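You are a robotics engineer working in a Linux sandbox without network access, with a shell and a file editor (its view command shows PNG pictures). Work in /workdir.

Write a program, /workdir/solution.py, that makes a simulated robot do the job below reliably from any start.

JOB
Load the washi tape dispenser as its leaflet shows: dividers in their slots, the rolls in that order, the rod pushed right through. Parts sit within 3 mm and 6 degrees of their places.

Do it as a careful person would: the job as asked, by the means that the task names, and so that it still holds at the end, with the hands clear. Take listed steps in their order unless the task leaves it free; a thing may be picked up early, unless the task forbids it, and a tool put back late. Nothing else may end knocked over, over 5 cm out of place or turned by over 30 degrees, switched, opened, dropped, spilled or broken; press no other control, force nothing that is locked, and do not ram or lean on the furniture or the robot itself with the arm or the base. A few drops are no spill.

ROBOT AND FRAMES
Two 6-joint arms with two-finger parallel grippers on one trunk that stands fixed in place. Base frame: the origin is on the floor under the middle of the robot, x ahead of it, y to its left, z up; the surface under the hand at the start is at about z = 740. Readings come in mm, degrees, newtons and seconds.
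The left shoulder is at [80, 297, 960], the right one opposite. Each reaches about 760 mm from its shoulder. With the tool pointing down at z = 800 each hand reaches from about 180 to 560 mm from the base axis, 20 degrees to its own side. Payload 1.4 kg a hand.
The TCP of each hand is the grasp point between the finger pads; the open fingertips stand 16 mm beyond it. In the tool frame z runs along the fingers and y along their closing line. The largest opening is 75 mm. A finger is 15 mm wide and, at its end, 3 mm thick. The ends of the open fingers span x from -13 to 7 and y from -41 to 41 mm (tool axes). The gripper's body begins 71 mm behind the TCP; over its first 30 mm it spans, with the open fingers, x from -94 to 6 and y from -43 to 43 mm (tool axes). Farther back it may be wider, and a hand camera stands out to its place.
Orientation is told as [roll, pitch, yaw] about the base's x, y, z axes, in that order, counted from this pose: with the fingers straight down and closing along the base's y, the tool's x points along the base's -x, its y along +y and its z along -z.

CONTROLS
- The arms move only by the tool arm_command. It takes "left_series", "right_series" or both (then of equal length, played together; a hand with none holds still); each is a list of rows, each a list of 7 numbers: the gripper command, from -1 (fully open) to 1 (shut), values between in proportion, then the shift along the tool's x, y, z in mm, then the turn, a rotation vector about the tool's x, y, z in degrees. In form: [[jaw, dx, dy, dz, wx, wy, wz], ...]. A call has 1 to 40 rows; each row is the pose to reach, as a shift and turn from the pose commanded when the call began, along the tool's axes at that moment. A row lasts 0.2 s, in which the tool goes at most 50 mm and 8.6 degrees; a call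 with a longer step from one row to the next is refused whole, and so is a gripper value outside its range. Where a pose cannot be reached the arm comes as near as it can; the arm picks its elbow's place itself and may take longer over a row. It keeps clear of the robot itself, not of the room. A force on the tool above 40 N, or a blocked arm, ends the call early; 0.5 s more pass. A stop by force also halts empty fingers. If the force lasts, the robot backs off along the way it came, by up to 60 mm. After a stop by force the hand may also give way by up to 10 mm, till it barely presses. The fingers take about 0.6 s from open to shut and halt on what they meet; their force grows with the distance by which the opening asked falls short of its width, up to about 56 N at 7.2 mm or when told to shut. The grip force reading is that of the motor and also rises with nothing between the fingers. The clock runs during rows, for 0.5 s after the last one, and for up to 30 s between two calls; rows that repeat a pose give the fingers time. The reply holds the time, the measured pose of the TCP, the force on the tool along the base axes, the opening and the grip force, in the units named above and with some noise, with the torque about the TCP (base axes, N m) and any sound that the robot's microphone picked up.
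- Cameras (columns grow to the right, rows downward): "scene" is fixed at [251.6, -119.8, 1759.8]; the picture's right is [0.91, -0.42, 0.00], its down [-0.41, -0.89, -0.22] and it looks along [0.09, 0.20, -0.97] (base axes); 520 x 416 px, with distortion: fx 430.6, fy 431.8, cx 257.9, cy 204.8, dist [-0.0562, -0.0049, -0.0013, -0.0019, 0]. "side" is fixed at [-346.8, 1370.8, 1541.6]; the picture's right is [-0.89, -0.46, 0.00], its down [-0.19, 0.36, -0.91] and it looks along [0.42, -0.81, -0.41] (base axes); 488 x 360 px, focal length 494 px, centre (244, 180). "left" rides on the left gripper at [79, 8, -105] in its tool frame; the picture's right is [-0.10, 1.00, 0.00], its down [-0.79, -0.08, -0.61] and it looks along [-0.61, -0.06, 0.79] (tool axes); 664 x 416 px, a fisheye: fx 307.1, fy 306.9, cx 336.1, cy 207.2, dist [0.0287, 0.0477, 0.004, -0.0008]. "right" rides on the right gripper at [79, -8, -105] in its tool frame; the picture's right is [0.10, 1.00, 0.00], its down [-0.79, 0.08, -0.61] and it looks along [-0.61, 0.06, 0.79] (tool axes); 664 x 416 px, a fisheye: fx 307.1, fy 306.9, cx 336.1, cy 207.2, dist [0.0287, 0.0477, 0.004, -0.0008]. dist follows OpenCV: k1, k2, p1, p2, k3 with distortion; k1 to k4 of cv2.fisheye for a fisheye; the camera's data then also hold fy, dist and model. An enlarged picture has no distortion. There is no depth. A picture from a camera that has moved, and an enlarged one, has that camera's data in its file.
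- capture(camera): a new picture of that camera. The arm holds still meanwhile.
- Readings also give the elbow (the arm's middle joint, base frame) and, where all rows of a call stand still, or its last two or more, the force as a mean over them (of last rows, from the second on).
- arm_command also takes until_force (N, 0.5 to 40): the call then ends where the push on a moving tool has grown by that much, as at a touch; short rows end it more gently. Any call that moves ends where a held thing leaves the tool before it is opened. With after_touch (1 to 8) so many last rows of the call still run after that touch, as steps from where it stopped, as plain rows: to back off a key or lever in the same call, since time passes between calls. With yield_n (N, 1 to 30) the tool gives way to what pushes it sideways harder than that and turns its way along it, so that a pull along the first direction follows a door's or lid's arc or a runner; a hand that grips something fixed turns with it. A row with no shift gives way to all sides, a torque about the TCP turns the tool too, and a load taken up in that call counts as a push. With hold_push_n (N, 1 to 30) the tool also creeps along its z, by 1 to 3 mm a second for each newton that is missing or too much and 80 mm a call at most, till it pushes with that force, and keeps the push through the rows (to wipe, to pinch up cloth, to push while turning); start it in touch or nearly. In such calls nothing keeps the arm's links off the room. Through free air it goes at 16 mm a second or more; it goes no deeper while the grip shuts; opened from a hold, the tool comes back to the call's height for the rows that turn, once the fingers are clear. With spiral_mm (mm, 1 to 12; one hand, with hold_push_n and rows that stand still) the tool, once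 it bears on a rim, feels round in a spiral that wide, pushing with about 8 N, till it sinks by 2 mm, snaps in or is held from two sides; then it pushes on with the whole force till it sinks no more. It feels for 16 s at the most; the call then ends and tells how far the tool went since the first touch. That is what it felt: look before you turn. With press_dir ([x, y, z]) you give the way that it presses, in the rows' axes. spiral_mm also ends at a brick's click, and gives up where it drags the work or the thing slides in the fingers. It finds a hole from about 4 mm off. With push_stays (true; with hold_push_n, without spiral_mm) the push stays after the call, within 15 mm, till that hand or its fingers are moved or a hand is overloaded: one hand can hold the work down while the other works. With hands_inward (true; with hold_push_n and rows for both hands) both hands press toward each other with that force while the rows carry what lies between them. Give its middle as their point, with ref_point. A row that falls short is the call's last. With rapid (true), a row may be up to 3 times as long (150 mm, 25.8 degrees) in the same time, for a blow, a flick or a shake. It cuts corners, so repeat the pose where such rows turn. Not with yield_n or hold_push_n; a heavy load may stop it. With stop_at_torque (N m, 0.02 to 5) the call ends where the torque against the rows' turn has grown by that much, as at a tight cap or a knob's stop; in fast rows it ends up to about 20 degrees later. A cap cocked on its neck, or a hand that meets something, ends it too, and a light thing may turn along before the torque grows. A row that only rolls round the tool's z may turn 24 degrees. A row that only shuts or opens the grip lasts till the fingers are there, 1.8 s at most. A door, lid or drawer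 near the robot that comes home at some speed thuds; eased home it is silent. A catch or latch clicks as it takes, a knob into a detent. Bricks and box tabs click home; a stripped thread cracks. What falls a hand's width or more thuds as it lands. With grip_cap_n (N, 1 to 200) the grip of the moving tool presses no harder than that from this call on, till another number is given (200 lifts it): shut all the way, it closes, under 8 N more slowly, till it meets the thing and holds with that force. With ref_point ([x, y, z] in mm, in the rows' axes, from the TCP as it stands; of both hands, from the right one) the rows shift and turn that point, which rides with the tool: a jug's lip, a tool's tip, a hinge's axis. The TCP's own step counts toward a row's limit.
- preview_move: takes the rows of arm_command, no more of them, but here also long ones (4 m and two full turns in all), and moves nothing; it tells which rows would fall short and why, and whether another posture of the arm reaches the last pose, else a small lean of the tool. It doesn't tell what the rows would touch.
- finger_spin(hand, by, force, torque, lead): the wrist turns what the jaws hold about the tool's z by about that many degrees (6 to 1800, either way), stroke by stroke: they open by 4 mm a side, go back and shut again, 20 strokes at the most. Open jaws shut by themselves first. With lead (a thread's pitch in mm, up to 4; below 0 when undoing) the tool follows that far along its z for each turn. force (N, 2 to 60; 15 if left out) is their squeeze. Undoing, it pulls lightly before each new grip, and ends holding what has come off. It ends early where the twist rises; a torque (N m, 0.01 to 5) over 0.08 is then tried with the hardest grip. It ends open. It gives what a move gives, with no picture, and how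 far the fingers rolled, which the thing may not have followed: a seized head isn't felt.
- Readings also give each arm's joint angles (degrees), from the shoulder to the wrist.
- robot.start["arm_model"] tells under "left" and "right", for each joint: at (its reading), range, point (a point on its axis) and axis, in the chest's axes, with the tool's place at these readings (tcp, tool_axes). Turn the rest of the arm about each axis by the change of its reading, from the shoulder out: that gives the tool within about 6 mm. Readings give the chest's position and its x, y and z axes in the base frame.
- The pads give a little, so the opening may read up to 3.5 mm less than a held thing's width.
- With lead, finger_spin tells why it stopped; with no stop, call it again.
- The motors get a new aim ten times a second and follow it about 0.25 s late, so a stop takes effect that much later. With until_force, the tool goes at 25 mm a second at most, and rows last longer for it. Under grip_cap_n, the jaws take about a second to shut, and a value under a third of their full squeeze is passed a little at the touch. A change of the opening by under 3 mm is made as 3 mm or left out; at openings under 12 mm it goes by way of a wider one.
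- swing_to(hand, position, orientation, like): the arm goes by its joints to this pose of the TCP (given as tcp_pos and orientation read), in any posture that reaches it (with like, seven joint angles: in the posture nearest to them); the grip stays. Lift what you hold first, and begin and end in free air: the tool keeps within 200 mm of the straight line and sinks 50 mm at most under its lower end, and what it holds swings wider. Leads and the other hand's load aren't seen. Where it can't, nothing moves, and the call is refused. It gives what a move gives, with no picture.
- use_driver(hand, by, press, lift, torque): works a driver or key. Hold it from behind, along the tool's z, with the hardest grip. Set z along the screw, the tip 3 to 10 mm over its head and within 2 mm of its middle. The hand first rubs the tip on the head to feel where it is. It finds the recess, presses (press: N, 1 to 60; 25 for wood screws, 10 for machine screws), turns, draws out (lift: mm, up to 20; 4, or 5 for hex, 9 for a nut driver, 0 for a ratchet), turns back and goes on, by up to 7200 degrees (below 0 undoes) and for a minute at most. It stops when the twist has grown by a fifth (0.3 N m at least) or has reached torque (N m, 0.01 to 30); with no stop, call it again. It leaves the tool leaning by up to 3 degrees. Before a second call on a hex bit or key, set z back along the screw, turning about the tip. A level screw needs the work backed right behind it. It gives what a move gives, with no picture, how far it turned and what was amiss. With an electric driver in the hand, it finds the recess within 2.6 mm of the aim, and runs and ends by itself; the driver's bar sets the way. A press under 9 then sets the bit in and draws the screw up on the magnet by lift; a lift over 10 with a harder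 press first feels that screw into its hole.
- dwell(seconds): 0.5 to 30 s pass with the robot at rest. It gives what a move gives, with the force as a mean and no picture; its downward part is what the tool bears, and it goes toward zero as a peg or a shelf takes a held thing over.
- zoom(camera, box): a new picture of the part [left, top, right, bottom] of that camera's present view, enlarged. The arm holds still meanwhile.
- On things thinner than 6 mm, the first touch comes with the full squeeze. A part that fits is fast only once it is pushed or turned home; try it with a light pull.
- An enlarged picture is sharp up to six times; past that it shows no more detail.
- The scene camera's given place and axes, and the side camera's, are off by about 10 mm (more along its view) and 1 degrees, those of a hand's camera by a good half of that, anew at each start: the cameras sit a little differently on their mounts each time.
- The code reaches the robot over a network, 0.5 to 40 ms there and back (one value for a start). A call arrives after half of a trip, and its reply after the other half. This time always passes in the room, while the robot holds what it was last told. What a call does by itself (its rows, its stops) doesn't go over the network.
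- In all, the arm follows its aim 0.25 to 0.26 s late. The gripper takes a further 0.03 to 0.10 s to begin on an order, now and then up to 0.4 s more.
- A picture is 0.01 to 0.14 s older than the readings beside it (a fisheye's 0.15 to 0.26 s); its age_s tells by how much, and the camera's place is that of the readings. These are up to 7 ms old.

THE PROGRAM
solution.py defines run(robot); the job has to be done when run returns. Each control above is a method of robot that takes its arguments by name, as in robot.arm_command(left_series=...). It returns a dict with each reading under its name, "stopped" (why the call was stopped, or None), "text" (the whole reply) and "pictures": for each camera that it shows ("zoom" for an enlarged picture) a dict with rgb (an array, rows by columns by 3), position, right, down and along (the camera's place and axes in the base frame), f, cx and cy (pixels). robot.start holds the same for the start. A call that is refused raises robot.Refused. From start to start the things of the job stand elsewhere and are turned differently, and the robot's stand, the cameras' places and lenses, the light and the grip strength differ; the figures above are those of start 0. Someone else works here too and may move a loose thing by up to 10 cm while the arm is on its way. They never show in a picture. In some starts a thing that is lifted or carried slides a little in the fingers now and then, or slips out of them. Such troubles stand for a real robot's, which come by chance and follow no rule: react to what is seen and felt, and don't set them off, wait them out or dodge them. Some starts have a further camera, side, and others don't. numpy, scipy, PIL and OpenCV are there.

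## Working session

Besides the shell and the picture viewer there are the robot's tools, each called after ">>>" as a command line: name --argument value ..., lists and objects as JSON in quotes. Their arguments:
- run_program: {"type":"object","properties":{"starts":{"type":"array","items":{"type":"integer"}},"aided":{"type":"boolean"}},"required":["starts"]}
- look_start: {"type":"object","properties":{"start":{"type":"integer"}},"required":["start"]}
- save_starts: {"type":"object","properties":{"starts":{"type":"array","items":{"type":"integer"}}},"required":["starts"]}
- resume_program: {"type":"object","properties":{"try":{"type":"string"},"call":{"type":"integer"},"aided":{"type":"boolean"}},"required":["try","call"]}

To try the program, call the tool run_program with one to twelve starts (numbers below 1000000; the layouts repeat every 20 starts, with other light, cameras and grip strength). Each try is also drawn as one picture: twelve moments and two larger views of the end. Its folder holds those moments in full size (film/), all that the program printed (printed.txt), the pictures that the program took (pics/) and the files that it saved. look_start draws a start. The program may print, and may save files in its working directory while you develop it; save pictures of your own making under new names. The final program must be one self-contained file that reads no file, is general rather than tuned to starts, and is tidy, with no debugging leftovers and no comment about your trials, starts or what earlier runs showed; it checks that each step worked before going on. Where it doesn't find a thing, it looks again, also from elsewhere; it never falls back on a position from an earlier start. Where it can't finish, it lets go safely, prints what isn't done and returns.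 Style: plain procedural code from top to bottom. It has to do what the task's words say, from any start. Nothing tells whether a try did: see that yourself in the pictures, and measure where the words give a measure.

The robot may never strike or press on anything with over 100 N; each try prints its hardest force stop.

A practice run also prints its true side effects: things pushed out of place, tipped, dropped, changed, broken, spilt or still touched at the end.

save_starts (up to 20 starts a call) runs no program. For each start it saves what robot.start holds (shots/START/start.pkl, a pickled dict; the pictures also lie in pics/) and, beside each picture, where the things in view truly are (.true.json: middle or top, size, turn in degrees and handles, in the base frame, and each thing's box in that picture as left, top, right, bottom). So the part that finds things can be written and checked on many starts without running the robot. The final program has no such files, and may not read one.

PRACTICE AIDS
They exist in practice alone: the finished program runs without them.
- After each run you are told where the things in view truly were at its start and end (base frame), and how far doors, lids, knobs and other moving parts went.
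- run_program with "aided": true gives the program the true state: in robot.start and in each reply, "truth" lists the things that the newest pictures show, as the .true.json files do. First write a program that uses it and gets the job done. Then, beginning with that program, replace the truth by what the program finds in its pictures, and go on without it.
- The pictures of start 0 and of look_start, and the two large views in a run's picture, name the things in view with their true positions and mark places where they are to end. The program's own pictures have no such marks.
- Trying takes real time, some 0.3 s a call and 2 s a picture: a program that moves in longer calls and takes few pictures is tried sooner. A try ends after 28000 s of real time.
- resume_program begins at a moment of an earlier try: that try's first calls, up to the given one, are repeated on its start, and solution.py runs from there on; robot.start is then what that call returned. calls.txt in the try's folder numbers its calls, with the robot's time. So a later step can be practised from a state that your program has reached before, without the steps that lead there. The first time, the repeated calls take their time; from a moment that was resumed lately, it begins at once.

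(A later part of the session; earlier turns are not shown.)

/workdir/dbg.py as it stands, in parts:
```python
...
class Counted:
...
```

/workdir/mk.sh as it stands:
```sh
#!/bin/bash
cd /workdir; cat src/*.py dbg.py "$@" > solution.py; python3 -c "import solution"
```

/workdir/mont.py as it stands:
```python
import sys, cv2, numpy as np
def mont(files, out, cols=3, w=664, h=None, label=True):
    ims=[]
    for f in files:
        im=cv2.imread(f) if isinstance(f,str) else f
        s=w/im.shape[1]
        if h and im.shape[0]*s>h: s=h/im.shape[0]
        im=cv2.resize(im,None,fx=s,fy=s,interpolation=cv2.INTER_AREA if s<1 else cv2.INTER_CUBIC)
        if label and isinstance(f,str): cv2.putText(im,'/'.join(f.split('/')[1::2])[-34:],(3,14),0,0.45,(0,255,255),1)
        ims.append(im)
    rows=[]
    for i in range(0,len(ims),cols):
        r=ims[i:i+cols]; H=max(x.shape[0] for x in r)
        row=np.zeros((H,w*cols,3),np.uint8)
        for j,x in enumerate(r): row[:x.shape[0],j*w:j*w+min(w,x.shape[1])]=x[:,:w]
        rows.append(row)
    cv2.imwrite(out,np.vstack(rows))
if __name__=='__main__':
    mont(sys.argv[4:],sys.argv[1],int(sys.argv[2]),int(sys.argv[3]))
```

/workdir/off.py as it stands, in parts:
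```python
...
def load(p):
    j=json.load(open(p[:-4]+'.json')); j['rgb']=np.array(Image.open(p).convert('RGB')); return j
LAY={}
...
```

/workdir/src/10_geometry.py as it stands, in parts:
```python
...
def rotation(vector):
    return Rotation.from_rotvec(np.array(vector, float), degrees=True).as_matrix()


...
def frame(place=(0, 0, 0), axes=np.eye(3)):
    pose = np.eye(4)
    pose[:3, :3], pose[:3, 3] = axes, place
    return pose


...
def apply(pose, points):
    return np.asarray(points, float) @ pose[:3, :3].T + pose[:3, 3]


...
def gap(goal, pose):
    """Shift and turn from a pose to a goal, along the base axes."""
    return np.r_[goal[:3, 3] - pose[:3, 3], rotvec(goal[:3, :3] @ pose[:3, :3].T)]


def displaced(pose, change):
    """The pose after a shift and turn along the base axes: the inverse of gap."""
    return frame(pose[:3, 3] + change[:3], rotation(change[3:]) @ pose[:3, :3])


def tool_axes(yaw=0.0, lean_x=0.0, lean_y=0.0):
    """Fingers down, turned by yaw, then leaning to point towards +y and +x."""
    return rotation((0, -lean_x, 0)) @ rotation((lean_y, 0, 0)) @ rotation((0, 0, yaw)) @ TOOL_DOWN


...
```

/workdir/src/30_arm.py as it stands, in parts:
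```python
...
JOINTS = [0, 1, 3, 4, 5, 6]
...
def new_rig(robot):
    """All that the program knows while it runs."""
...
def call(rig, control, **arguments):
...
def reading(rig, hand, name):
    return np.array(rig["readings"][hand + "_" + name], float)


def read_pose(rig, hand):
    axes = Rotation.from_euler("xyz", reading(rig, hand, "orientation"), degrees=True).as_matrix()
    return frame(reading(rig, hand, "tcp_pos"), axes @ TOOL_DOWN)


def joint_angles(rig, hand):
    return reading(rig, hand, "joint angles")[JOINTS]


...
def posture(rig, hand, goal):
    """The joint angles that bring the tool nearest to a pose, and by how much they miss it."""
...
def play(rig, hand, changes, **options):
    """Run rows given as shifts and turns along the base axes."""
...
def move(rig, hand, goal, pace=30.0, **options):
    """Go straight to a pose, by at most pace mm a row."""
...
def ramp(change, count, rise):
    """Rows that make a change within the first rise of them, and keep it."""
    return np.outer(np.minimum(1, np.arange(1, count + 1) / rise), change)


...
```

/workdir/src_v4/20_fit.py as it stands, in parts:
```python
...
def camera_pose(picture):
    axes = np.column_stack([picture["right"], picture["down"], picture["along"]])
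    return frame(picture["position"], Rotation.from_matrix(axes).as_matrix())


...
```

```bash
cd /workdir && ./lg 56 | grep -n "" | sed -n '1,400p' | grep -vE "^[0-9]+:(spot|mount| watch|squared|row)" | cut -c1-230 | awk '/roll/||/TROUBLE/||/NOTE/' | head -60
```

```text
8:NOTE dispenser [366.2 113.6 748. 0. 0. 1.] [-0.3 0.2 -0.2 0.3 -1.3 0.9 0.5 0.2 0.2 -0.4 0.2 0.1] [0.2 -0.6 -0.1 -0.7 0.1 -1.1 -0.5 -0.3 -0.1 0.1 -0.4 0.1]
12:NOTE order ['pink', 'yellow', 'green', 'blue']
112:loose pink roll 0.79 [1.2 -4.55 0.72 -0.84 0. 0.17] 85
113:loose pink roll 0.65 [-0.5 1.17 0.43 0.4 0. 0.62] 86
114:loose pink roll 0.58 [-0.3 0.28 -0.14 0.32 0. 0.4] 87
115:loose pink roll 0.69 [0.56 -0.66 0.2 -0.86 -0. -1.07] 88
116:loose pink roll 0.60 [-0.14 1.95 0.24 0.69 0. 1.13] 89
119:held pink roll 0.72 [0.74 0.78 0.78] [2.49 48.6 94.44 0.88 -0.19 -0.26] dT [0.1 0.1 0.1 0.1 -0. -0.] dG [-0.4 0.6 -0.7 -0.5 0. 0.] F [0.8 -1. 0.2] 188.50 90
120:held pink roll 0.71 [0.73 0.76 0.78] [0.58 45.46 84.55 0.14 0.46 -0.17] dT [-0.5 0.9 -0.1 -0.1 -0. -0.1] dG [0. -0. -0.1 0.1 0. -0.1] F [-0.1 0.2 0.2] 191.30 92
121:held pink roll 0.71 [0.7 0.71 0.8] [-1.49 42.41 83.38 0.06 0.18 -0.14] dT [0.1 -0.3 0.3 0. 0.1 0.] dG [-0.1 0. 0.1 0.1 0. -0.1] F [1.6 -0.7 0.6] 192.80 94
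122:held pink roll 0.71 [0.68 0.72 0.71] [3.19 39.18 78.84 -0.62 -1.45 0.08] dT [-1.1 -0.5 -1. 0. -0.3 0.1] dG [-2.9 0.1 1.1 -0.1 -0. 0.1] F [-1.8 1.5 10.9] 195.00 96
123:held pink roll 0.69 [0.67 0.33 0.7] [21.28 42.9 76.52 -2.08 -7.05 0.41] dT [-3.7 2. 0.7 -0.5 -0.8 -0.2] dG [-9.7 4.7 14.8 -1.1 -0. -1.2] F [1.4 1.1 11.5] 197.20 98
124:held pink roll 0.68 [0.7 0.25 0.64] [23.56 39.1 76.66 -0.11 -4.98 0.88] dT [-4.4 -0.3 -0.3 -0. -0.5 -0.3] dG [6. 1.1 16. 1.4 0. 0.2] F [5.1 2.4 12.9] 199.90 100
125:held pink roll 0.64 [0.65 0.25 0.3] [-14.22 34.48 36.64 -1.82 3.83 -1.01] dT [2.9 -0.9 -0.1 0.2 0.7 -0.] dG [4.4 -6.9 -10.9 -1.1 0. -0.3] F [4.6 -0.5 9.2] 203.20 102
126:held pink roll 0.66 [0.65 0.06 0.32] [-14.57 33.71 33.2 9.38 6.7 -4.75] dT [3.1 -6.5 0.3 0.3 0.5 -0.2] dG [13.2 -2.2 -7.7 10.5 0. -3.7] F [1.1 -4.9 -1.9] 205.50 104
127:TROUBLE the pink roll is not to be seen in the fingers 205.50 231
130:NOTE dispenser [363.5 120.2 748. 0. 0. -0.7] [-0.3 0.2 -0.2 0.3 -1.2 1. 0.4 0.2 0.2 -0.3 0.2 0.1] [0.3 -0.6 -0. -0.8 0.1 -1.2 -0.6 -0.3 -0.1 0.2 -0.5 0.1]
132:held pink roll 0.71 [0.75 0.44 0.07] [4.22 52.35 96.1 3.62 1.06 -0.12] dT [-0.1 0. 0. 0. 0. -0.] dG [1.1 -0. -0.5 1.5 0. 0.7] F [-1.9 0.9 -0.5] 222.40 106
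133:TROUBLE the pink roll is not to be seen in the fingers 222.40 241
138:held pink roll 0.72 [0.74 0.25 0.21] [3.38 49.19 88.99 -1.34 0.71 -2.44] dT [-0.1 0. 0. 0. 0. 0.] dG [2.6 -1.7 -8. -3.5 -0. -1.6] F [-1.9 1.5 0.7] 240.00 108
139:TROUBLE the pink roll is not to be seen in the fingers 240.00 251
144:held pink roll 0.72 [0.75 0.37 0.11] [8. 51.76 93.89 4.82 1.03 -0.1] dT [-0.6 -0.1 -0.3 -0. -0. -0.3] dG [2.5 0.3 -1.1 2.5 0. 0.3] F [0.3 0.2 1.] 257.60 110
145:TROUBLE the pink roll is not to be seen in the fingers 257.60 261
150:held pink roll 0.73 [0.76 0.38 0.15] [7.36 53.62 96.11 0.72 0.58 1.28] dT [-1. -0.5 0.2 0. -0. -0.] dG [1.5 -0.3 -0.7 -1.8 -0. 1.6] F [-3.1 1.8 -0.1] 275.20 112
151:TROUBLE the pink roll is not to be seen in the fingers 275.20 271
152:NOTE short left 285.40 elbow: [-28.8, 324.9, 1198.9] left hand out of reach, approached as far as the arm can: row 5 (row 5: the arm would meet the robot's body; short by 22.0 mm and 0.0 degree
153:NOTE short left 287.70 _elbow: [-3.1, 315.0, 1210.0] left hand out of reach, approached as far as the arm can: row 2 (row 2: the arm would meet the robot's body; short by 4.0 mm and 0.0 degrees
154:NOTE short left 289.90 elbow: [-35.8, 321.9, 1196.0] left hand out of reach, approached as far as the arm can: row 2 (row 2: the arm would meet the robot's body; short by 5.0 mm and 0.0 degrees
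155:NOTE short left 290.70 elbow: [-35.8, 321.9, 1196.0] left hand out of reach, approached as far as the arm can: row 1 (row 1: the arm would meet the robot's body; short by 14.0 mm and 0.0 degree
156:NOTE right stopped in row 10 (right hand): the arm was blocked (forearm on something outside); the commanded pose is now the measured one 294.70
```

```bash
cd /workdir && for s in 51 52; do ./lg $s | grep -B6 -A6 "NOTE right" | cut -c1-260; done; ./lg 54 | grep -B8 -A3 TROUBLE | cut -c1-200
```

```text
held rod 0.58 [0.45 0.63 0.13] [0. 1.79 37.38 -0.03 -0.37 0.] dT [-1. -0.3 1.2 -0.1 -0.1 -0.7] dG [-0.1 2.8 -1.5 2. -0. -0.2] F [-1.6 -15.6 0.4] 411.90 218
 push 66.69 15.54 7 knob [0. -138.21 37.45 -0.03 -0.4 0.] [-1.6 -15.6 0.4] [-9. 17.9 27.3]
held rod 0.58 [0.35 0.77 0.15] [-0. 1.92 37.34 -0.08 -1.15 0.] dT [0.5 -0.7 2.1 0.5 -1. -0.5] dG [0.1 -2.2 1.5 -0.4 0. 0.] F [0.7 -20.6 -1.7] 415.00 220
 push 66.82 20.61 7 knob [0. -138.08 37.53 -0.08 -1.18 0.] [0.7 -20.6 -1.7] [-9.5 17.2 29.7]
held rod 0.56 [0.42 0.74 0.21] [-0.02 12.87 37.33 -0.08 -0.4 0.03] dT [1.1 1. 0.9 -0.2 0.3 0.1] dG [-0. -0.1 -0.2 -0.6 0. -0.1] F [-0.7 -14.4 -4.4] 422.40 222
 push 77.77 14.37 28 knob [0.04 -127.13 37.52 -0.08 -0.43 0.03] [-0.7 -14.4 -4.4] [-6.9 12.6 23.7]
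NOTE right stopped in row 1 (left hand): the force on the tool passed its limit at 40 N (the readings are from after the stop); the commanded pose is now the measured one 427.40
 watch right 0.69 [-1.9 7.2 5. 0.7 -0.2 0.1] err [3.1 14.6 5.3 1.6 -2.6 3.3] q [42. 23. 104. 34. 108. 40.]
loose rod 0.82 [2.05 -4.02 -0.57 -0.71 0. 0.09] 224
RESULT rod 73.75 [2.05 -116.15 36.83 -0.71 0. 0.09] 434.60
 push 70.81 1.17 7 knob [0.94 -134.09 39.86 0.21 -0.14 0.17] [-0.9 -1.2 0.7] [0. 2.9 5.6]
 push 75.10 3.54 7 knob [0.53 -129.72 35.01 -1.97 -0.39 -0.27] [-1.9 -3.6 0.9] [-0.4 3.9 5.8]
 push 74.85 6.49 7 knob [-1.28 -129.87 34.1 -2.74 -0.1 -0.89] [-0.3 -6.5 1.] [-0.6 2.4 5.5]
held rod 0.57 [0.39 0.78 0.22] [-0.01 2.38 37.31 -0.12 -11.79 0.03] dT [-0.5 -1.4 2.2 -0.8 -0.7 -0.9] dG [-0.1 0.5 -0.6 -0.5 0. -0.1] F [0.1 -8.7 -0.9] 401.80 200
 push 67.28 8.70 7 knob [0.03 -137.62 37.6 -0.12 0.13 0.02] [0.1 -8.7 -0.9] [-5.8 13.7 22.6]
held rod 0.58 [0.4 0.79 0.3] [-0.06 2.63 37.31 -0.1 -11.72 0.09] dT [1. -0.3 -0.1 -0.1 0. 0.] dG [-0. -0.3 0.4 0.9 0. -0.1] F [-4.4 -14.5 -0.8] 404.90 202
 push 67.53 14.56 7 knob [0.13 -137.37 37.58 -0.11 0.19 0.08] [-4.4 -14.5 -0.8] [-5.5 13.7 22.]
held rod 0.57 [0.37 0.69 0.37] [-0.1 16.18 37.3 -0.09 -12.68 0.11] dT [0.2 2.8 -0.5 0.6 -0.1 0.4] dG [-0.2 0. -0.5 -1.4 -0. 0.7] F [-5.2 -9. -4.9] 412.20 204
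 push 81.08 9.08 28 knob [0.14 -123.82 37.55 -0.1 -0.77 0.1] [-5.2 -9. -4.9] [-5.1 13.8 22.5]
NOTE right stopped in row 1 (left hand): the force on the tool passed its limit at 40 N (the readings are from after the stop); the commanded pose is now the measured one 416.50
 watch right 0.68 [-0.1 7.4 3.5 -0.2 -1. -0.7] err [-0.4 0.3 1. 0.6 -0.5 -3.1] q [24. 28. 98. 28. 101. 19.]
loose rod 0.83 [1.16 -0.72 -0.79 -1.32 0. -0.87] 206
RESULT rod 80.35 [1.16 -109.55 36.61 -1.32 0. -0.87] 423.90
 push 77.42 0.52 7 knob [1.92 -127.48 38.68 0.26 -0.42 0.11] [-1.2 -0.5 0.] [-1.3 2.6 3.5]
 push 81.80 3.50 7 knob [1.68 -123.02 35.04 -1.81 -0.15 -0.32] [-0.1 -3.5 0.7] [-1.3 2.6 5.6]
 push 81.82 5.77 7 knob [1.49 -122.94 34.25 -2.46 -0.55 -0.78] [2.2 -5.8 0.] [-2.3 3.4 4.4]
RESULT yellow roll 0.84 [-0.17 -0.78 0.55 -0.02 -0. -0.3] 373.50
 watch right 0.73 [0.2 1.9 0.3 0.1 -0.2 0.2] err [4.7 3.1 5.2 2. -2.3 -0.3] q [12. 23. 88. 57. 61. -62.]
 watch left 0.68 [0.6 -2.4 2.4 -0.6 -0.3 0.4] err [1.5 -0.3 1.6 -1.2 -0.5 0.7] q [6. 23. 83. 74. 91. 10.]
squared [469.9 67.4 748. 0. 0. 4.5] [-0.2 -0.2 -0.1 -0.1 -0.4 0.2 -0. 0.1 0. -0.1 -0. 0.1] [-0.3 -0.3 -0.1 -0.6 -0.4 0. -0.3 -0.2 -0.1 0.2 -0.3 -0.1]
spot green roll left 27.41 0.72 [-4.51 123.51 23.02 0.06 -0. -3.51]
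rooms [29. 33. 36. 39. 40. 21. 8.]
 watch right 0.73 [-0.3 -0.5 -0.7 -0. 0.2 0.] err [5.8 1.9 4.5 2. -2.1 -0.1] q [12. 23. 88. 57. 61. -62.]
loose green roll 0.47 [11.01 -13.79 -7.19 -3.8 -0. -1.63] 145
TROUBLE the green roll is not where it was 384.20 403
 watch left 0.68 [-1.9 -0.2 0.4 -0.2 -0.3 -0.] err [-0.5 -0.5 3.3 -1.4 -0.7 0.7] q [-7. 13. 101. 59. 59. -74.]
 watch right 0.74 [0.1 -0.8 0.1 0. -0.1 -0.2] err [5.9 1.1 4.6 2. -2.2 -0.2] q [12. 23. 88. 58. 61. -62.]
squared [471.5 67.6 748. 0. 0. 4.2] [-0.3 -0.2 -0.1 -0.1 -0.4 0.1 -0. 0.2 0.1 -0.2 -0. 0.] [-0.3 -0.3 -0.1 -0.7 -0.4 0.1 -0.3 -0.2 -0.1 0.2 -0.3 -0.1]
 watch right 0.74 [0.2 -0.7 0.3 -0.1 0. -0.1] err [6.6 0.8 4.9 1.9 -2.1 -0.7] q [12. 23. 88. 57. 61. -62.]
 watch left 0.68 [2. 0.4 -0.2 0.1 -0. 0.1] err [3.7 -0.3 1.5 -1.4 -0.6 0.7] q [6. 24. 82. 74. 91. 9.]
squared [470.1 67.9 748. 0. 0. 4.5] [-0.3 -0.2 -0.1 -0.1 -0.4 0.2 -0.1 0.2 0. -0.2 -0.1 0.1] [-0.4 -0.3 -0.1 -0.6 -0.4 0.1 -0.3 -0.2 -0.1 0.2 -0.2 -0.1]
spot green roll left 27.41 0.73 [-4.49 123.34 22.75 0.04 -0. -3.53]
rooms [29. 33. 36. 39. 40. 21. 8.]
 watch right 0.72 [0.2 -0.3 -0.1 0. 0. 0.] err [6.4 0.7 4.8 2. -2.1 -0.4] q [12. 23. 88. 57. 61. -62.]
loose green roll 0.48 [11.15 -14.35 -7.35 -3.8 -0. -1.69] 148
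TROUBLE the green roll is not where it was 408.30 420
 watch left 0.67 [-2.2 -1.1 0. -0.1 -0.1 -0.1] err [-0.6 -0.6 3.1 -1.4 -0.8 0.6] q [-7. 13. 101. 58. 59. -74.]
 watch right 0.74 [-0.4 0.1 -0.1 0. -0. 0.] err [6. 0.7 4.7 2. -2.1 -0.4] q [12. 23. 88. 57. 61. -62.]
squared [471.6 68.4 748. 0. 0. 4.2] [-0.3 -0.1 -0.1 -0.1 -0.4 0.1 -0. 0.2 0.1 -0.2 -0. 0.] [-0.4 -0.3 -0.1 -0.7 -0.4 0.1 -0.3 -0.2 -0.1 0.2 -0.3 -0.2]
```

```bash
cd /workdir && d=$(ls -d runs/*_start54 | tail -1); echo $d; ./lg 54 | grep -A12 "TROUBLE the green roll is not where it was 408" | cut -c1-200; python3 mont.py /tmp/m.png 3 500 $d/o144_* $d/o145_* $d/o148_* $d/o151_* $d/o152_* $d/o153_*
```

```text
runs/025_start54
TROUBLE the green roll is not where it was 408.30 420
 watch left 0.67 [-2.2 -1.1 0. -0.1 -0.1 -0.1] err [-0.6 -0.6 3.1 -1.4 -0.8 0.6] q [-7. 13. 101. 58. 59. -74.]
 watch right 0.74 [-0.4 0.1 -0.1 0. -0. 0.] err [6. 0.7 4.7 2. -2.1 -0.4] q [12. 23. 88. 57. 61. -62.]
squared [471.6 68.4 748. 0. 0. 4.2] [-0.3 -0.1 -0.1 -0.1 -0.4 0.1 -0. 0.2 0.1 -0.2 -0. 0.] [-0.4 -0.3 -0.1 -0.7 -0.4 0.1 -0.3 -0.2 -0.1 0.2 -0.3 -0.2]
 watch right 0.74 [-0.1 -0.5 0.2 -0. -0. 0.] err [6.3 0.8 4.9 2. -2.1 -0.6] q [13. 23. 88. 57. 61. -62.]
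 watch left 0.67 [2.5 1.1 0.4 0.1 -0.1 0.2] err [4. 0.7 1.8 -1.4 -0.6 0.7] q [6. 24. 82. 75. 91. 9.]
squared [470.1 68.4 748. 0. 0. 4.5] [-0.4 -0.2 -0.1 -0.1 -0.4 0.2 -0.1 0.3 0.1 -0.2 -0.1 0.1] [-0.4 -0.3 -0.1 -0.6 -0.5 0. -0.3 -0.3 -0.1 0.3 -0.2 -0.1]
spot green roll left 27.44 0.73 [-4.3 123.47 22.94 0.05 -0. -3.49]
rooms [29. 33. 36. 39. 40. 21. 8.]
 watch right 0.72 [0.3 0.6 -0.1 0. 0.1 -0.1] err [6.3 1.2 4.7 2. -2.1 -0.4] q [13. 23. 88. 57. 61. -62.]
loose green roll 0.66 [1.43 -1.62 1.61 -0.79 0. 0.47] 151
loose green roll 0.74 [0.3 0.35 0.15 -0.05 0. -0.06] 152
loose green roll 0.83 [0.07 -0.42 -0.55 0.14 0. -0.08] 153
```

View /tmp/m.png

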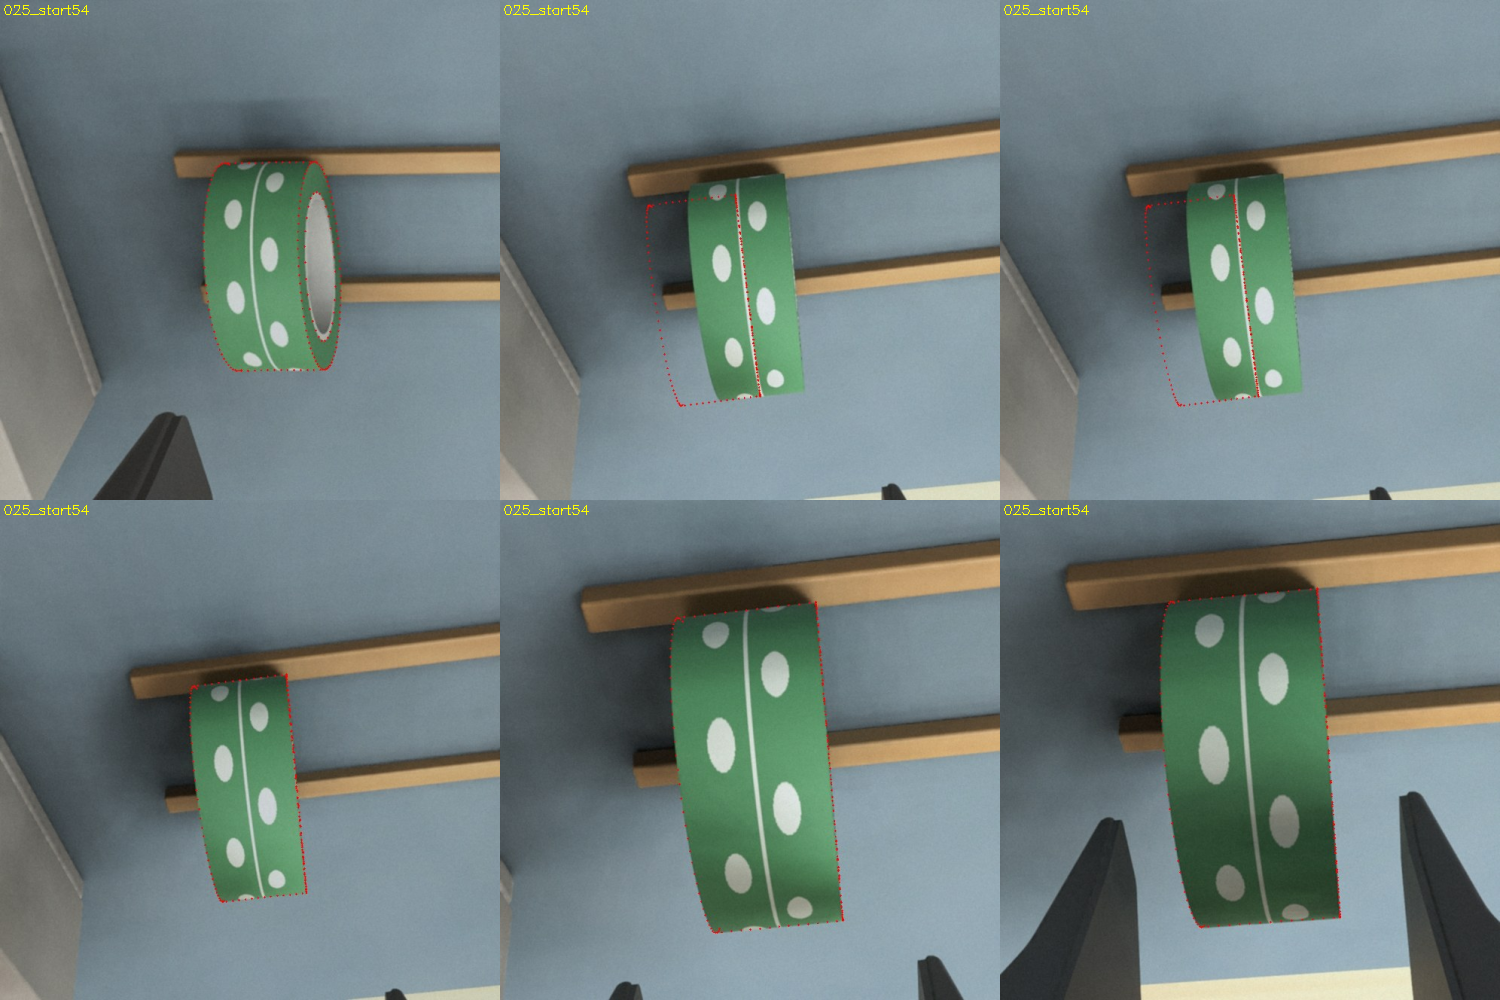

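```bash
cd /workdir && cat off.py; cat t13.py | head -40; python3 - <<'E'
import json,glob,numpy as np
from off import *
for s in range(20): print(s, LAY[s], bool(glob.glob(f'shots/{s}/pics/*side.png')))
print(glob.glob('runs/*_start33/pics/000_side*'), glob.glob('runs/*_start56/pics/000*'))
E
d=$(ls -d runs/*_start51 | tail -1); grep -nE " 42[2-9]\.| 430\." $d/calls.txt | cut -c1-250
```

```text
import json,glob,pickle,time
from solution import *
from PIL import Image
def load(p):
    j=json.load(open(p[:-4]+'.json')); j['rgb']=np.array(Image.open(p).convert('RGB')); return j
LAY={}
for ss,D in (((0,5,11,15),(350,66)),((1,6,17),(400,16)),((2,9,14,18),(450,66)),((3,),(350,-84)),((4,7,10),(350,-34)),((8,),(400,-84)),((12,19),(450,-34)),((13,),(500,16)),((16,),(350,116))):
    for s in ss: LAY[s]=frame((D[0]+14,D[1],748))
from off import *
import re,sys
class R: pass
r=R(); r.start=pickle.load(open('shots/4/start.pkl','rb')); rig=new_rig(r)
data=[]
for d in sorted(glob.glob('runs/02[4-9]_*')+glob.glob('runs/03*')):
    last={}
    for line in open(d+'/log.txt'):
        if 'spot left' in line or 'spot right' in line or 'NOTE dispenser' in line or line.startswith(('braced','  push')): last={}
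        m=re.match(r'\s+watch (\w+) (\S+) \[(.*?)\] err \[(.*?)\] q \[(.*?)\]',line)
        if m and float(m[2])>.5:
            h=m[1]; e=np.array(m[4].split(),float); q=np.array(m[5].split(),float); J=kinematics(rig,h,q)[1]
            if h in last and np.abs(last[h][2]-q).max()>12: data.append((last[h][0],last[h][1],e,J))
            last[h]=(e,J,q)
print(len(data))
def test(sq,sc):
    P=np.r_[sq,sc]**2; out=[]
    for e0,J0,e1,J1 in data:
        H=np.c_[J0,np.eye(6)]; x=P*(H.T@np.linalg.solve((H*P)@H.T,e0)); d=e1-np.c_[J1,np.eye(6)]@x
        out.append((norm(d[:3]),norm(d[3:])))
    out=np.array(out); print(sq,sc,'rms',np.sqrt((out**2).mean(0)).round(2),'max',out.max(0).round(1))
test([1e-3]*6,[5,5,5,1,1,1])
for sq in ([1,1.2,1.2,3,3,3],[.7,1,1,4,4,4],[1.5,1.5,1.5,3,3,3]):
    for sc in ([7,7,4,.7,.7,.7],[3,3,2,.5,.5,.5],[5,5,5,1.5,1.5,1.5],[1.5,1.5,1.5,.3,.3,.3]): test(sq,sc)
seen=set()
for s in range(20):
    key=tuple(LAY[s][:2,3].tolist())
    if key in seen: continue
    seen.add(key)
    print(key,[[round(leeway(rig,h,LAY[s]@frame((x,y*outward(h),z),tool_axes(0,l)))) for h in HANDS] for x,y,z,l in ((10,0,135,10),(-20,20,135,15))], [round(leeway(rig,'left',frame((330,270,z),tool_axes(0,l)))) for z,l in ((980,0),(950,15))])
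0 [[  1.   0.   0. 364.]
 [  0.   1.   0.  66.]
 [  0.   0.   1. 748.]
 [  0.   0.   0.   1.]] True
1 [[  1.   0.   0. 414.]
 [  0.   1.   0.  16.]
 [  0.   0.   1. 748.]
 [  0.   0.   0.   1.]] True
2 [[  1.   0.   0. 464.]
 [  0.   1.   0.  66.]
 [  0.   0.   1. 748.]
 [  0.   0.   0.   1.]] True
3 [[  1.   0.   0. 364.]
 [  0.   1.   0. -84.]
 [  0.   0.   1. 748.]
 [  0.   0.   0.   1.]] True
4 [[  1.   0.   0. 364.]
 [  0.   1.   0. -34.]
 [  0.   0.   1. 748.]
 [  0.   0.   0.   1.]] True
5 [[  1.   0.   0. 364.]
 [  0.   1.   0.  66.]
 [  0.   0.   1. 748.]
 [  0.   0.   0.   1.]] True
6 [[  1.   0.   0. 414.]
 [  0.   1.   0.  16.]
 [  0.   0.   1. 748.]
 [  0.   0.   0.   1.]] True
7 [[  1.   0.   0. 364.]
 [  0.   1.   0. -34.]
 [  0.   0.   1. 748.]
 [  0.   0.   0.   1.]] True
8 [[  1.   0.   0. 414.]
 [  0.   1.   0. -84.]
 [  0.   0.   1. 748.]
 [  0.   0.   0.   1.]] True
9 [[  1.   0.   0. 464.]
 [  0.   1.   0.  66.]
 [  0.   0.   1. 748.]
 [  0.   0.   0.   1.]] True
10 [[  1.   0.   0. 364.]
 [  0.   1.   0. -34.]
 [  0.   0.   1. 748.]
 [  0.   0.   0.   1.]] True
11 [[  1.   0.   0. 364.]
 [  0.   1.   0.  66.]
 [  0.   0.   1. 748.]
 [  0.   0.   0.   1.]] True
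12 [[  1.   0.   0. 464.]
 [  0.   1.   0. -34.]
 [  0.   0.   1. 748.]
 [  0.   0.   0.   1.]] True
13 [[  1.   0.   0. 514.]
 [  0.   1.   0.  16.]
 [  0.   0.   1. 748.]
 [  0.   0.   0.   1.]] True
14 [[  1.   0.   0. 464.]
 [  0.   1.   0.  66.]
 [  0.   0.   1. 748.]
 [  0.   0.   0.   1.]] True
15 [[  1.   0.   0. 364.]
 [  0.   1.   0.  66.]
 [  0.   0.   1. 748.]
 [  0.   0.   0.   1.]] True
16 [[  1.   0.   0. 364.]
 [  0.   1.   0. 116.]
 [  0.   0.   1. 748.]
 [  0.   0.   0.   1.]] True
17 [[  1.   0.   0. 414.]
 [  0.   1.   0.  16.]
 [  0.   0.   1. 748.]
 [  0.   0.   0.   1.]] True
18 [[  1.   0.   0. 464.]
 [  0.   1.   0.  66.]
 [  0.   0.   1. 748.]
 [  0.   0.   0.   1.]] True
19 [[  1.   0.   0. 464.]
 [  0.   1.   0. -34.]
 [  0.   0.   1. 748.]
 [  0.   0.   0.   1.]] True
['runs/017_start33/pics/000_side.json', 'runs/017_start33/pics/000_side.png', 'runs/018_start33/pics/000_side.json', 'runs/018_start33/pics/000_side.png', 'runs/015_start33/pics/000_side.json', 'runs/015_start33/pics/000_side.png'] ['runs/025_start56/pics/000_scene.png', 'runs/025_start56/pics/000_left.json', 'runs/025_start56/pics/000_left.png', 'runs/025_start56/pics/000_scene.json', 'runs/025_start56/pics/000_right.png', 'runs/025_start56/pics/000_side.json', 'runs/025_start56/pics/000_right.json', 'runs/025_start56/pics/000_side.png']
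460:460 422.4 s arm_command
461:461 422.5 s zoom
462:462 422.7 s zoom
463:463 426.6 s arm_command
464:464 427.4 s arm_command
465:465 429.1 s arm_command
466:466 430.4 s arm_command
```

```bash
cd /workdir && python3 - <<'E'
import json,glob,numpy as np
from off import *
for s in range(20):
    j=json.load(open(f'shots/{s}/pics/000_side.json')); k=json.load(open(f'shots/{s}/pics/000_scene.json'))
    print(s, LAY[s][:2,3], np.round(np.array(j['position'])-LAY[s][:3,3]*(1,1,0)), np.round(j['along'],2), np.round(np.array(k['position'])), np.round(k['along'],2))
E
python3 mont.py /tmp/m.png 3 640 shots/16/pics/000_side.png shots/3/pics/000_side.png shots/13/pics/000_side.png shots/19/pics/000_side.png runs/025_start56/pics/000_side.png shots/2/pics/000_side.png; ls runs/025_start56/film | head -20
```

```text
0 [364.  66.] [-711. 1305. 1542.] [ 0.42 -0.81 -0.41] [ 252. -120. 1760.] [ 0.09  0.2  -0.97]
1 [414.  16.] [-625.  978. 1128.] [ 0.49 -0.85 -0.22] [ 531. -188. 1715.] [-0.25  0.21 -0.94]
2 [464.  66.] [-357.  603. 1401.] [ 0.41 -0.6  -0.68] [ 710.  122. 1782.] [-0.3  -0.05 -0.95]
3 [364. -84.] [-162.  784. 1192.] [ 0.22 -0.88 -0.42] [ 568. -231. 1740.] [-0.29  0.21 -0.93]
4 [364. -34.] [-331. 1038. 1355.] [ 0.26 -0.87 -0.41] [ 735.  -40. 2031.] [-0.35 -0.   -0.94]
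5 [364.  66.] [-342.  768. 1058.] [ 0.48 -0.86 -0.2 ] [ 720.  294. 2047.] [-0.25 -0.16 -0.96]
6 [414.  16.] [-290.  748. 1098.] [ 0.32 -0.9  -0.3 ] [ 622.  -74. 1708.] [-0.33  0.1  -0.94]
7 [364. -34.] [ 373.  736. 1742.] [-0.34 -0.62 -0.71] [  26.   -8. 1475.] [ 0.48 -0.05 -0.88]
8 [414. -84.] [-697. 1025. 2097.] [ 0.37 -0.59 -0.72] [ 337. -133. 2166.] [ 0.03  0.07 -1.  ]
9 [464.  66.] [-175.  739. 1173.] [ 0.19 -0.9  -0.4 ] [ 581.   25. 1814.] [-0.15 -0.01 -0.99]
10 [364. -34.] [-155.  830. 1132.] [ 0.18 -0.92 -0.34] [ 537.   83. 2128.] [-0.12 -0.09 -0.99]
11 [364.  66.] [-410.  910. 1570.] [ 0.33 -0.74 -0.59] [ 773.  209. 2016.] [-0.36 -0.1  -0.93]
12 [464. -34.] [ 298.  634. 1525.] [-0.4  -0.62 -0.67] [  65. -138. 2102.] [ 0.25  0.14 -0.96]
13 [514.  16.] [-178.  564. 1673.] [ 0.16 -0.58 -0.8 ] [ 228.   -4. 1855.] [ 0.25  0.   -0.97]
14 [464.  66.] [-420.  586. 1366.] [ 0.52 -0.63 -0.58] [ 661.  189. 1773.] [-0.28 -0.1  -0.96]
15 [364.  66.] [ 406.  511. 1354.] [-0.56 -0.56 -0.62] [-490. 1598. 2002.] [ 0.39 -0.74 -0.55]
16 [364. 116.] [ 333. -475. 1544.] [-0.48  0.46 -0.75] [  18.    9. 1469.] [ 0.39  0.05 -0.92]
17 [414.  16.] [ 348.  256. 1597.] [-0.46 -0.34 -0.82] [  26.   -5. 1474.] [ 0.47 -0.04 -0.88]
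18 [464.  66.] [-500.  556. 1960.] [ 0.3  -0.44 -0.85] [ 335.   56. 1860.] [ 0.11 -0.05 -0.99]
19 [464. -34.] [-460. 1196. 1225.] [ 0.32 -0.91 -0.25] [ 333.  -82. 1870.] [ 0.03  0.08 -1.  ]
00_0s.png
01_23s.png
02_46s.png
03_62s.png
04_79s.png
05_96s.png
06_124s.png
07_146s.png
08_175s.png
09_206s.png
10_259s.png
11_295s.png
```

View /tmp/m.png

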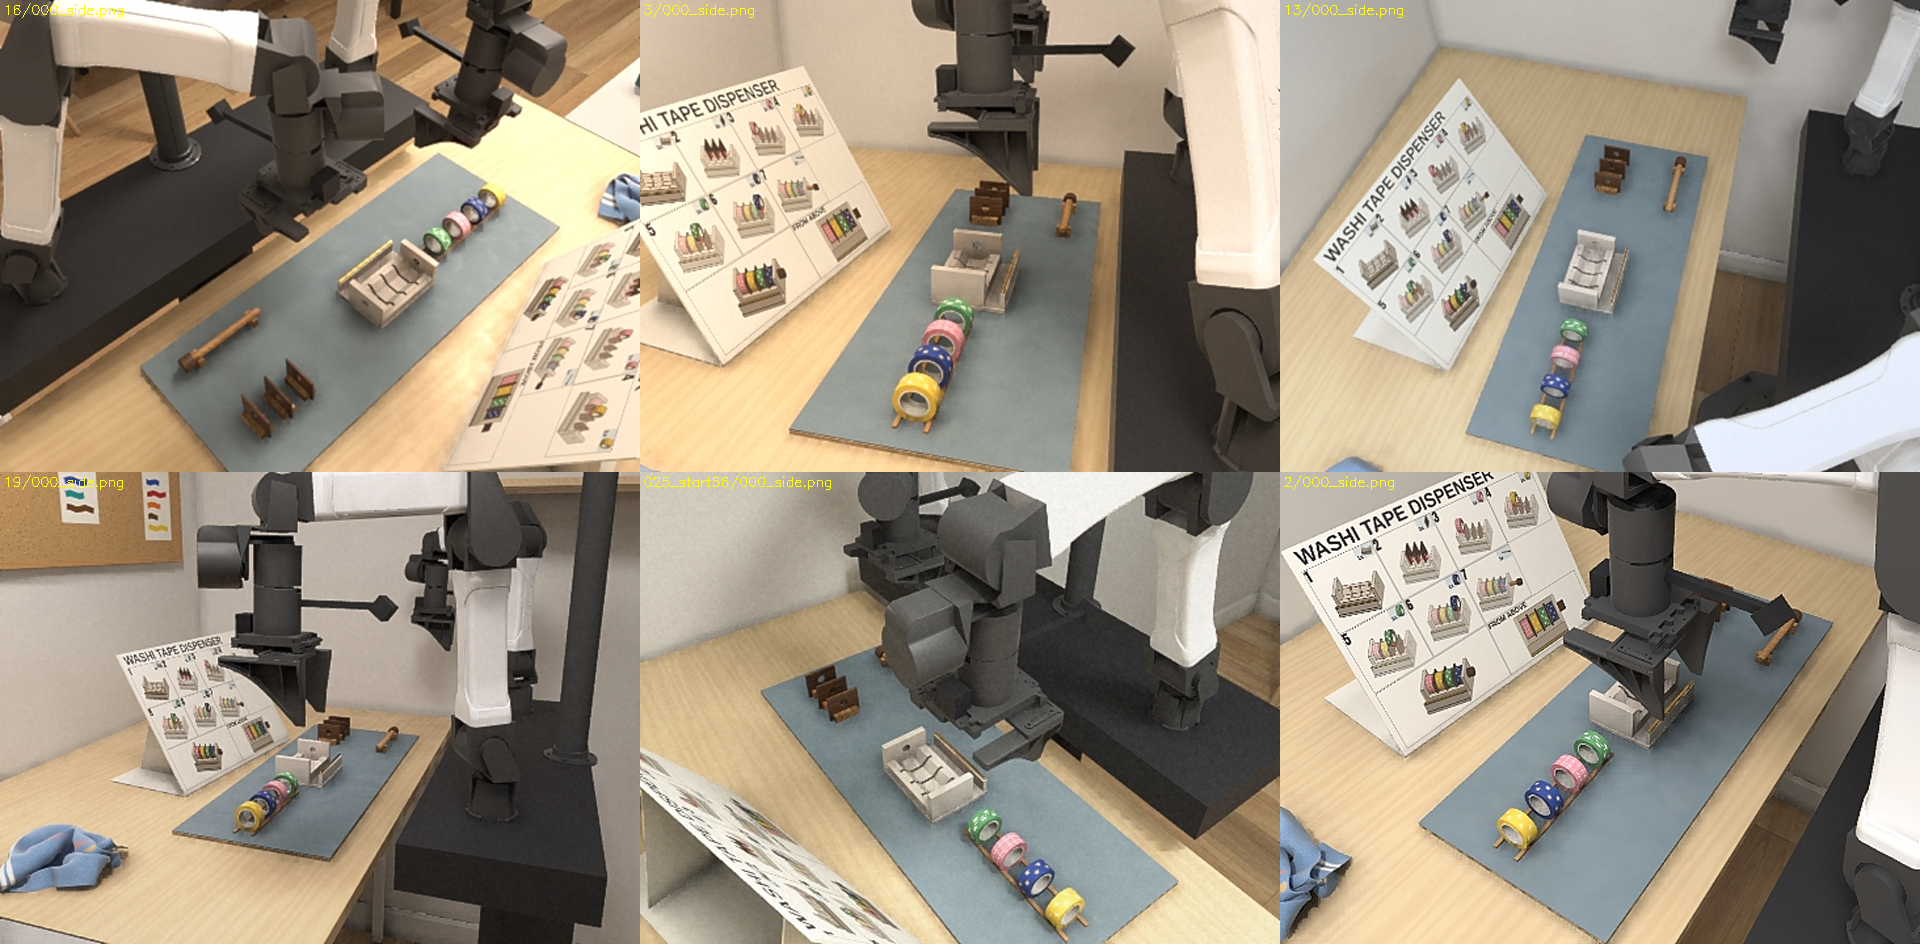

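```bash
cd /workdir && python3 - <<'E'
import json,glob,numpy as np
from off import *
def ray(p,px):
    j=json.load(open(p)); P=camera_pose(j); d=P[:3,:3]@np.array([(px[0]-j['cx'])/j['f'],(px[1]-j['cy'])/j['f'],1]); return P[:3,3],d
A=('runs/015_start33/pics/000_side.json',(514,16)); B=('shots/19/pics/000_side.json',(464,-34))
for name,pa,pb in (('front',[(360,45.5),(460,42)],[(400,10.7),(480,9.5)]),('wall',[(360,49.5),(460,48)],[(400,16),(480,15)])):
  for a in pa:
    for b in pb:
        o1,d1=ray(A[0],a); o2,d2=ray(B[0],b); o1=o1-(*A[1],0); o2=o2-(*B[1],0)
        t=np.linalg.solve(np.c_[d1[1:],-d2[1:]],(o2-o1)[1:]); print(name,(o1+t[0]*d1).round(),(o2+t[1]*d2).round(), o1.round(), o2.round())
# wall from table corner
for s,px in ((13,((1440-1280)*488/640,47*488/640)),(13,((1745-1280)*488/640,98*488/640))):
    o,d=ray(f'shots/{s}/pics/000_side.json',px); print((o+d*(740-o[2])/d[2]-LAY[s][:3,3]).round())
class R: pass
r=R(); r.start=pickle.load(open('shots/16/start.pkl','rb')); rig=new_rig(r)
print(r.start['arm_model']['right'], r.start['right_elbow'], r.start['right_tcp_pos'])
E
grep -h "ledge" -r runs/025_start56/*.txt runs/025_start56/*.json 2>/dev/null | cut -c1-400 | head; grep -l ledge shots/*/pics/*.true.json | head -3
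```

```text
front [-507.  532. 1272.] [-428.  532. 1272.] [-697. 1528. 1183.] [-460. 1196. 1225.]
front [-516.  576. 1268.] [-514.  576. 1268.] [-697. 1528. 1183.] [-460. 1196. 1225.]
front [-685.  513. 1273.] [-427.  513. 1273.] [-697. 1528. 1183.] [-460. 1196. 1225.]
front [-686.  560. 1269.] [-515.  560. 1269.] [-697. 1528. 1183.] [-460. 1196. 1225.]
wall [-495.  464. 1270.] [-425.  464. 1270.] [-697. 1528. 1183.] [-460. 1196. 1225.]
wall [-503.  506. 1267.] [-520.  506. 1267.] [-697. 1528. 1183.] [-460. 1196. 1225.]
wall [-683.  257. 1283.] [-416.  257. 1283.] [-697. 1528. 1183.] [-460. 1196. 1225.]
wall [-684.  320. 1278.] [-537.  320. 1278.] [-697. 1528. 1183.] [-460. 1196. 1225.]
[ 571. -602.   -8.]
[-225. -606.   -8.]
{'at': [46.58, 22.14, 0.0, 79.19, 78.65, 89.96, 46.47], 'range': [[-148.0, 173.0], [-88.0, 118.0], [0.0, 0.0], [2.0, 175.0], [-88.0, 88.0], [2.0, 178.0], [-118.0, 118.0]], 'point': [[60.0, -300.0, -40.9], [73.7, -285.5, 0.0], [73.7, -285.5, 0.0], [142.1, -213.2, 244.5], [315.3, -30.1, 255.2], [342.5, -1.5, 181.3], [315.3, -30.1, 145.9]], 'axis': [[0.0, 0.0, 1.0], [-0.7264, 0.6873, 0.0], [0.0, 0.0, 0.0], [-0.7264, 0.6873, 0.0], [-0.7264, 0.6873, 0.0], [-0.6873, -0.7264, -0.0003], [-0.0002, 0.0007, -1.0]], 'slides': [False, False, False, False, False, False, False], 'tcp': [271.3, -30.1, 15.0], 'tool_axes': [[-1.0, -0.002, 0.0002], [-0.002, 1.0, 0.0007], [-0.0002, 0.0007, -1.0]]} [141.9, -212.9, 1204.8] [271.4, -29.8, 975.1]
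```

```bash
cd /workdir && cat > t14.py <<'E'
from off import *
class R: pass
r=R(); r.start=pickle.load(open('shots/16/start.pkl','rb')); rig=new_rig(r)
def pts(hand,goal):
    q,miss=posture(rig,hand,goal)
    model = rig["arms"][hand]; chain=frame(rig["readings"]["chest position"]); P=[]
    for joint, angle in zip(JOINTS, q):
        axis, point = np.array(model["axis"][joint]), np.array(model["point"][joint]); P.append(apply(chain, point))
        turn = rotation(axis * (angle - model["at"][joint])); chain = chain @ frame(point - turn @ point, turn)
    e,w=P[2],P[3]; d=(w-e)/norm(w-e); n=np.cross(np.cross(d,(0,0,1)),d); n/=norm(n)
    a=np.arctan2(60,245); c=e+60*(np.cos(a)*n+np.sin(a)*d)
    return 'elbow',e.round(),'corner',c.round(),'wrist',w.round(),q.round(),round(miss)
D=LAY[16]
post=D @ frame((-40, -232, 190), tool_axes(70, 10, 32))
park=frame((330,-270,960),tool_axes(0,12))
if __name__=='__main__':
  print('start',*pts('right',read_pose(rig,'right')))
  print('post',*pts('right',post))
  for f in (.2,.4,.6,.8,.9,1): print('to park',f,*pts('right',displaced(post,f*gap(park,post))))
  for x,y,l in ((280, 260, 0), (400, 240, 8), (330, 340, 10), (300, 240, 20),(330,200,0),(330,150,0),(380,200,0)): print(x,y,l,*pts('right',frame((x,-y,960),tool_axes(0,l))))
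  for x, y, z, lean in ((-65, 200, 205, 0), (0, 260, 205, 10), (-90, 120, 205, 0), (-60, 320, 190, 0)): print('lookout',x,y,*pts('right',D@frame((x,-y,z),tool_axes(0,lean))))
  for y,l in ((-60, 45), (-160, 45), (-60, 35), (-260, 45)): print('leaflet',y,*pts('right',D@frame((-10,y,190),tool_axes(0,l))))
E
python3 t14.py; tail -5 runs/025_start56/calls.txt; cat runs/025_start56/printed.txt | tail -8 | cut -c1-300
```

```text
start elbow [ 142. -213. 1205.] corner [ 150. -205. 1263.] wrist [ 315.  -30. 1215.] [47. 22. 79. 79. 90. 46.] 0
post elbow [  65. -297. 1224.] corner [  89. -285. 1277.] wrist [ 283. -184. 1169.] [ 28.  -3. 119.  39.  66. -40.] 0
to park 0.2 elbow [  57. -302. 1223.] corner [  79. -291. 1278.] wrist [ 283. -200. 1177.] [ 24.  -5. 119.  42.  72. -30.] 0
to park 0.4 elbow [  53. -303. 1223.] corner [  74. -295. 1278.] wrist [ 287. -217. 1185.] [ 20.  -6. 118.  46.  77. -20.] 0
to park 0.6 elbow [  55. -302. 1223.] corner [  75. -296. 1279.] wrist [ 295. -233. 1192.] [ 16.  -6. 116.  50.  82. -11.] 0
to park 0.8 elbow [  61. -300. 1223.] corner [  81. -296. 1280.] wrist [ 308. -251. 1199.] [ 11.  -4. 113.  55.  87.  -3.] 0
to park 0.9 elbow [  67. -299. 1224.] corner [  86. -296. 1280.] wrist [ 315. -261. 1202.] [  9.  -3. 112.  57.  89.   2.] 0
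to park 1 elbow [  73. -299. 1224.] corner [  92. -297. 1281.] wrist [ 323. -272. 1204.] [  6.  -2. 110.  60.  91.   6.] 0
280 260 0 elbow [  75. -298. 1224.] corner [  95. -295. 1281.] wrist [ 324. -260. 1200.] [  9.  -1. 110.  71.  90.   9.] 0
400 240 8 elbow [ 161. -283. 1211.] corner [ 177. -281. 1269.] wrist [ 410. -242. 1204.] [ 9. 18. 87. 67. 91.  9.] 0
330 340 10 elbow [  83. -303. 1224.] corner [ 101. -306. 1281.] wrist [ 332. -339. 1204.] [ -8.   1. 108.  62.  89.  -8.] 0
300 240 20 elbow [  17. -311. 1216.] corner [  34. -307. 1273.] wrist [ 261. -247. 1201.] [ 15. -14. 121.  53.  95.  14.] 0
330 200 0 elbow [ 134. -277. 1218.] corner [ 151. -271. 1275.] wrist [ 374. -200. 1200.] [18. 13. 95. 72. 90. 18.] 0
330 150 0 elbow [ 146. -259. 1213.] corner [ 162. -251. 1270.] wrist [ 374. -150. 1200.] [25. 17. 90. 73. 90. 25.] 0
380 200 0 elbow [ 180. -267. 1202.] corner [ 195. -263. 1260.] wrist [ 424. -200. 1200.] [15. 23. 81. 76. 90. 15.] 0
lookout -65 200 elbow [ 143. -237. 1210.] corner [ 157. -226. 1268.] wrist [ 343.  -85. 1193.] [37. 18. 89. 72. 90. 37.] 0
lookout 0 260 elbow [ 142. -260. 1214.] corner [ 158. -252. 1271.] wrist [ 368. -150. 1198.] [26. 16. 92. 63. 94. 26.] 0
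lookout -90 120 elbow [ 152. -195. 1195.] corner [ 162. -183. 1253.] wrist [ 318.   -4. 1193.] [49. 27. 77. 76. 90. 49.] 0
lookout -60 320 elbow [ 112. -283. 1222.] corner [ 135. -275. 1277.] wrist [ 348. -205. 1178.] [ 18.   8. 106.  66.  90.  18.] 0
leaflet -60 elbow [ 126. -187. 1200.] corner [ 138. -166. 1254.] wrist [ 251.   27. 1153.] [ 60.  25.  90.  39. 128.  51.] 0
leaflet -160 elbow [  90. -263. 1222.] corner [ 110. -239. 1274.] wrist [ 242.  -75. 1149.] [ 51.   6. 115.  27. 123.  41.] 0
leaflet -60 elbow [ 142. -176. 1191.] corner [ 152. -160. 1248.] wrist [ 280.   33. 1169.] [ 57.  29.  80.  50. 119.  51.] 0
leaflet -260 elbow [  38. -317. 1220.] corner [  63. -298. 1271.] wrist [ 230. -172. 1145.] [ 37. -10. 132.  20. 115.  28.] 0
277 289.0 s arm_command
278 289.9 s arm_command
279 290.7 s arm_command
280 292.2 s arm_command
281 294.7 s arm_command
Setting the pink roll failed: the pink roll is not to be seen in the fingers.
Setting the pink roll failed: the pink roll is not to be seen in the fingers.
Setting the pink roll failed: the pink roll is not to be seen in the fingers.
Setting the pink roll failed: the pink roll is not to be seen in the fingers.
Setting the pink roll failed: the pink roll is not to be seen in the fingers.
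Stopped, as the pink roll could not be set. Not done: the rolls, the rod.
The right hand could not get clear: stopped in row 10 (right hand): the arm was blocked (forearm on something outside); the commanded pose is now the measured one.
```

```bash
cd /workdir && cp -r src src_v5 && cat > x_shelf.py <<'E'

def run(robot):
    rig = new_rig(Counted(robot))
    D = frame((364, 116, 748))
    post = D @ frame((-40, -232, 190), tool_axes(70, 10, 32))
    def note(tag, r):
        print(tag, r["stopped"] and r["stopped"][:90], reading(rig, "right", "tcp_pos"), reading(rig, "right", "elbow"), joint_angles(rig, "right"), reading(rig, "right", "contact_force"))
    for name, start, way in (("post up", post, (0, 0, 8)), ("post out", post, (0, -10, 0)),
                             ("look out", frame((330, -150, 960), tool_axes()), (0, -15, 0)),
                             ("fwd out", frame((400, -200, 940), tool_axes()), (0, -20, 0))):
        move(rig, "right", start)
        for k in range(12):
            r = play(rig, "right", ramp(np.r_[way, 0, 0, 0], 3, 3))
            note(name, r)
            if r["stopped"]:
                break
        move(rig, "right", start)
    move(rig, "right", frame((400, -100, 1000), tool_axes(0, 0, 0)))
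    move(rig, "left", frame((330, 250, 1000), tool_axes(0, 0, 0)))
    move(rig, "left", frame((330, 200, 1050), tool_axes(-90, 0, -50)))
    call(rig, "capture", camera="left")
E
./mk.sh x_shelf.py
```

```text
(no output)
```

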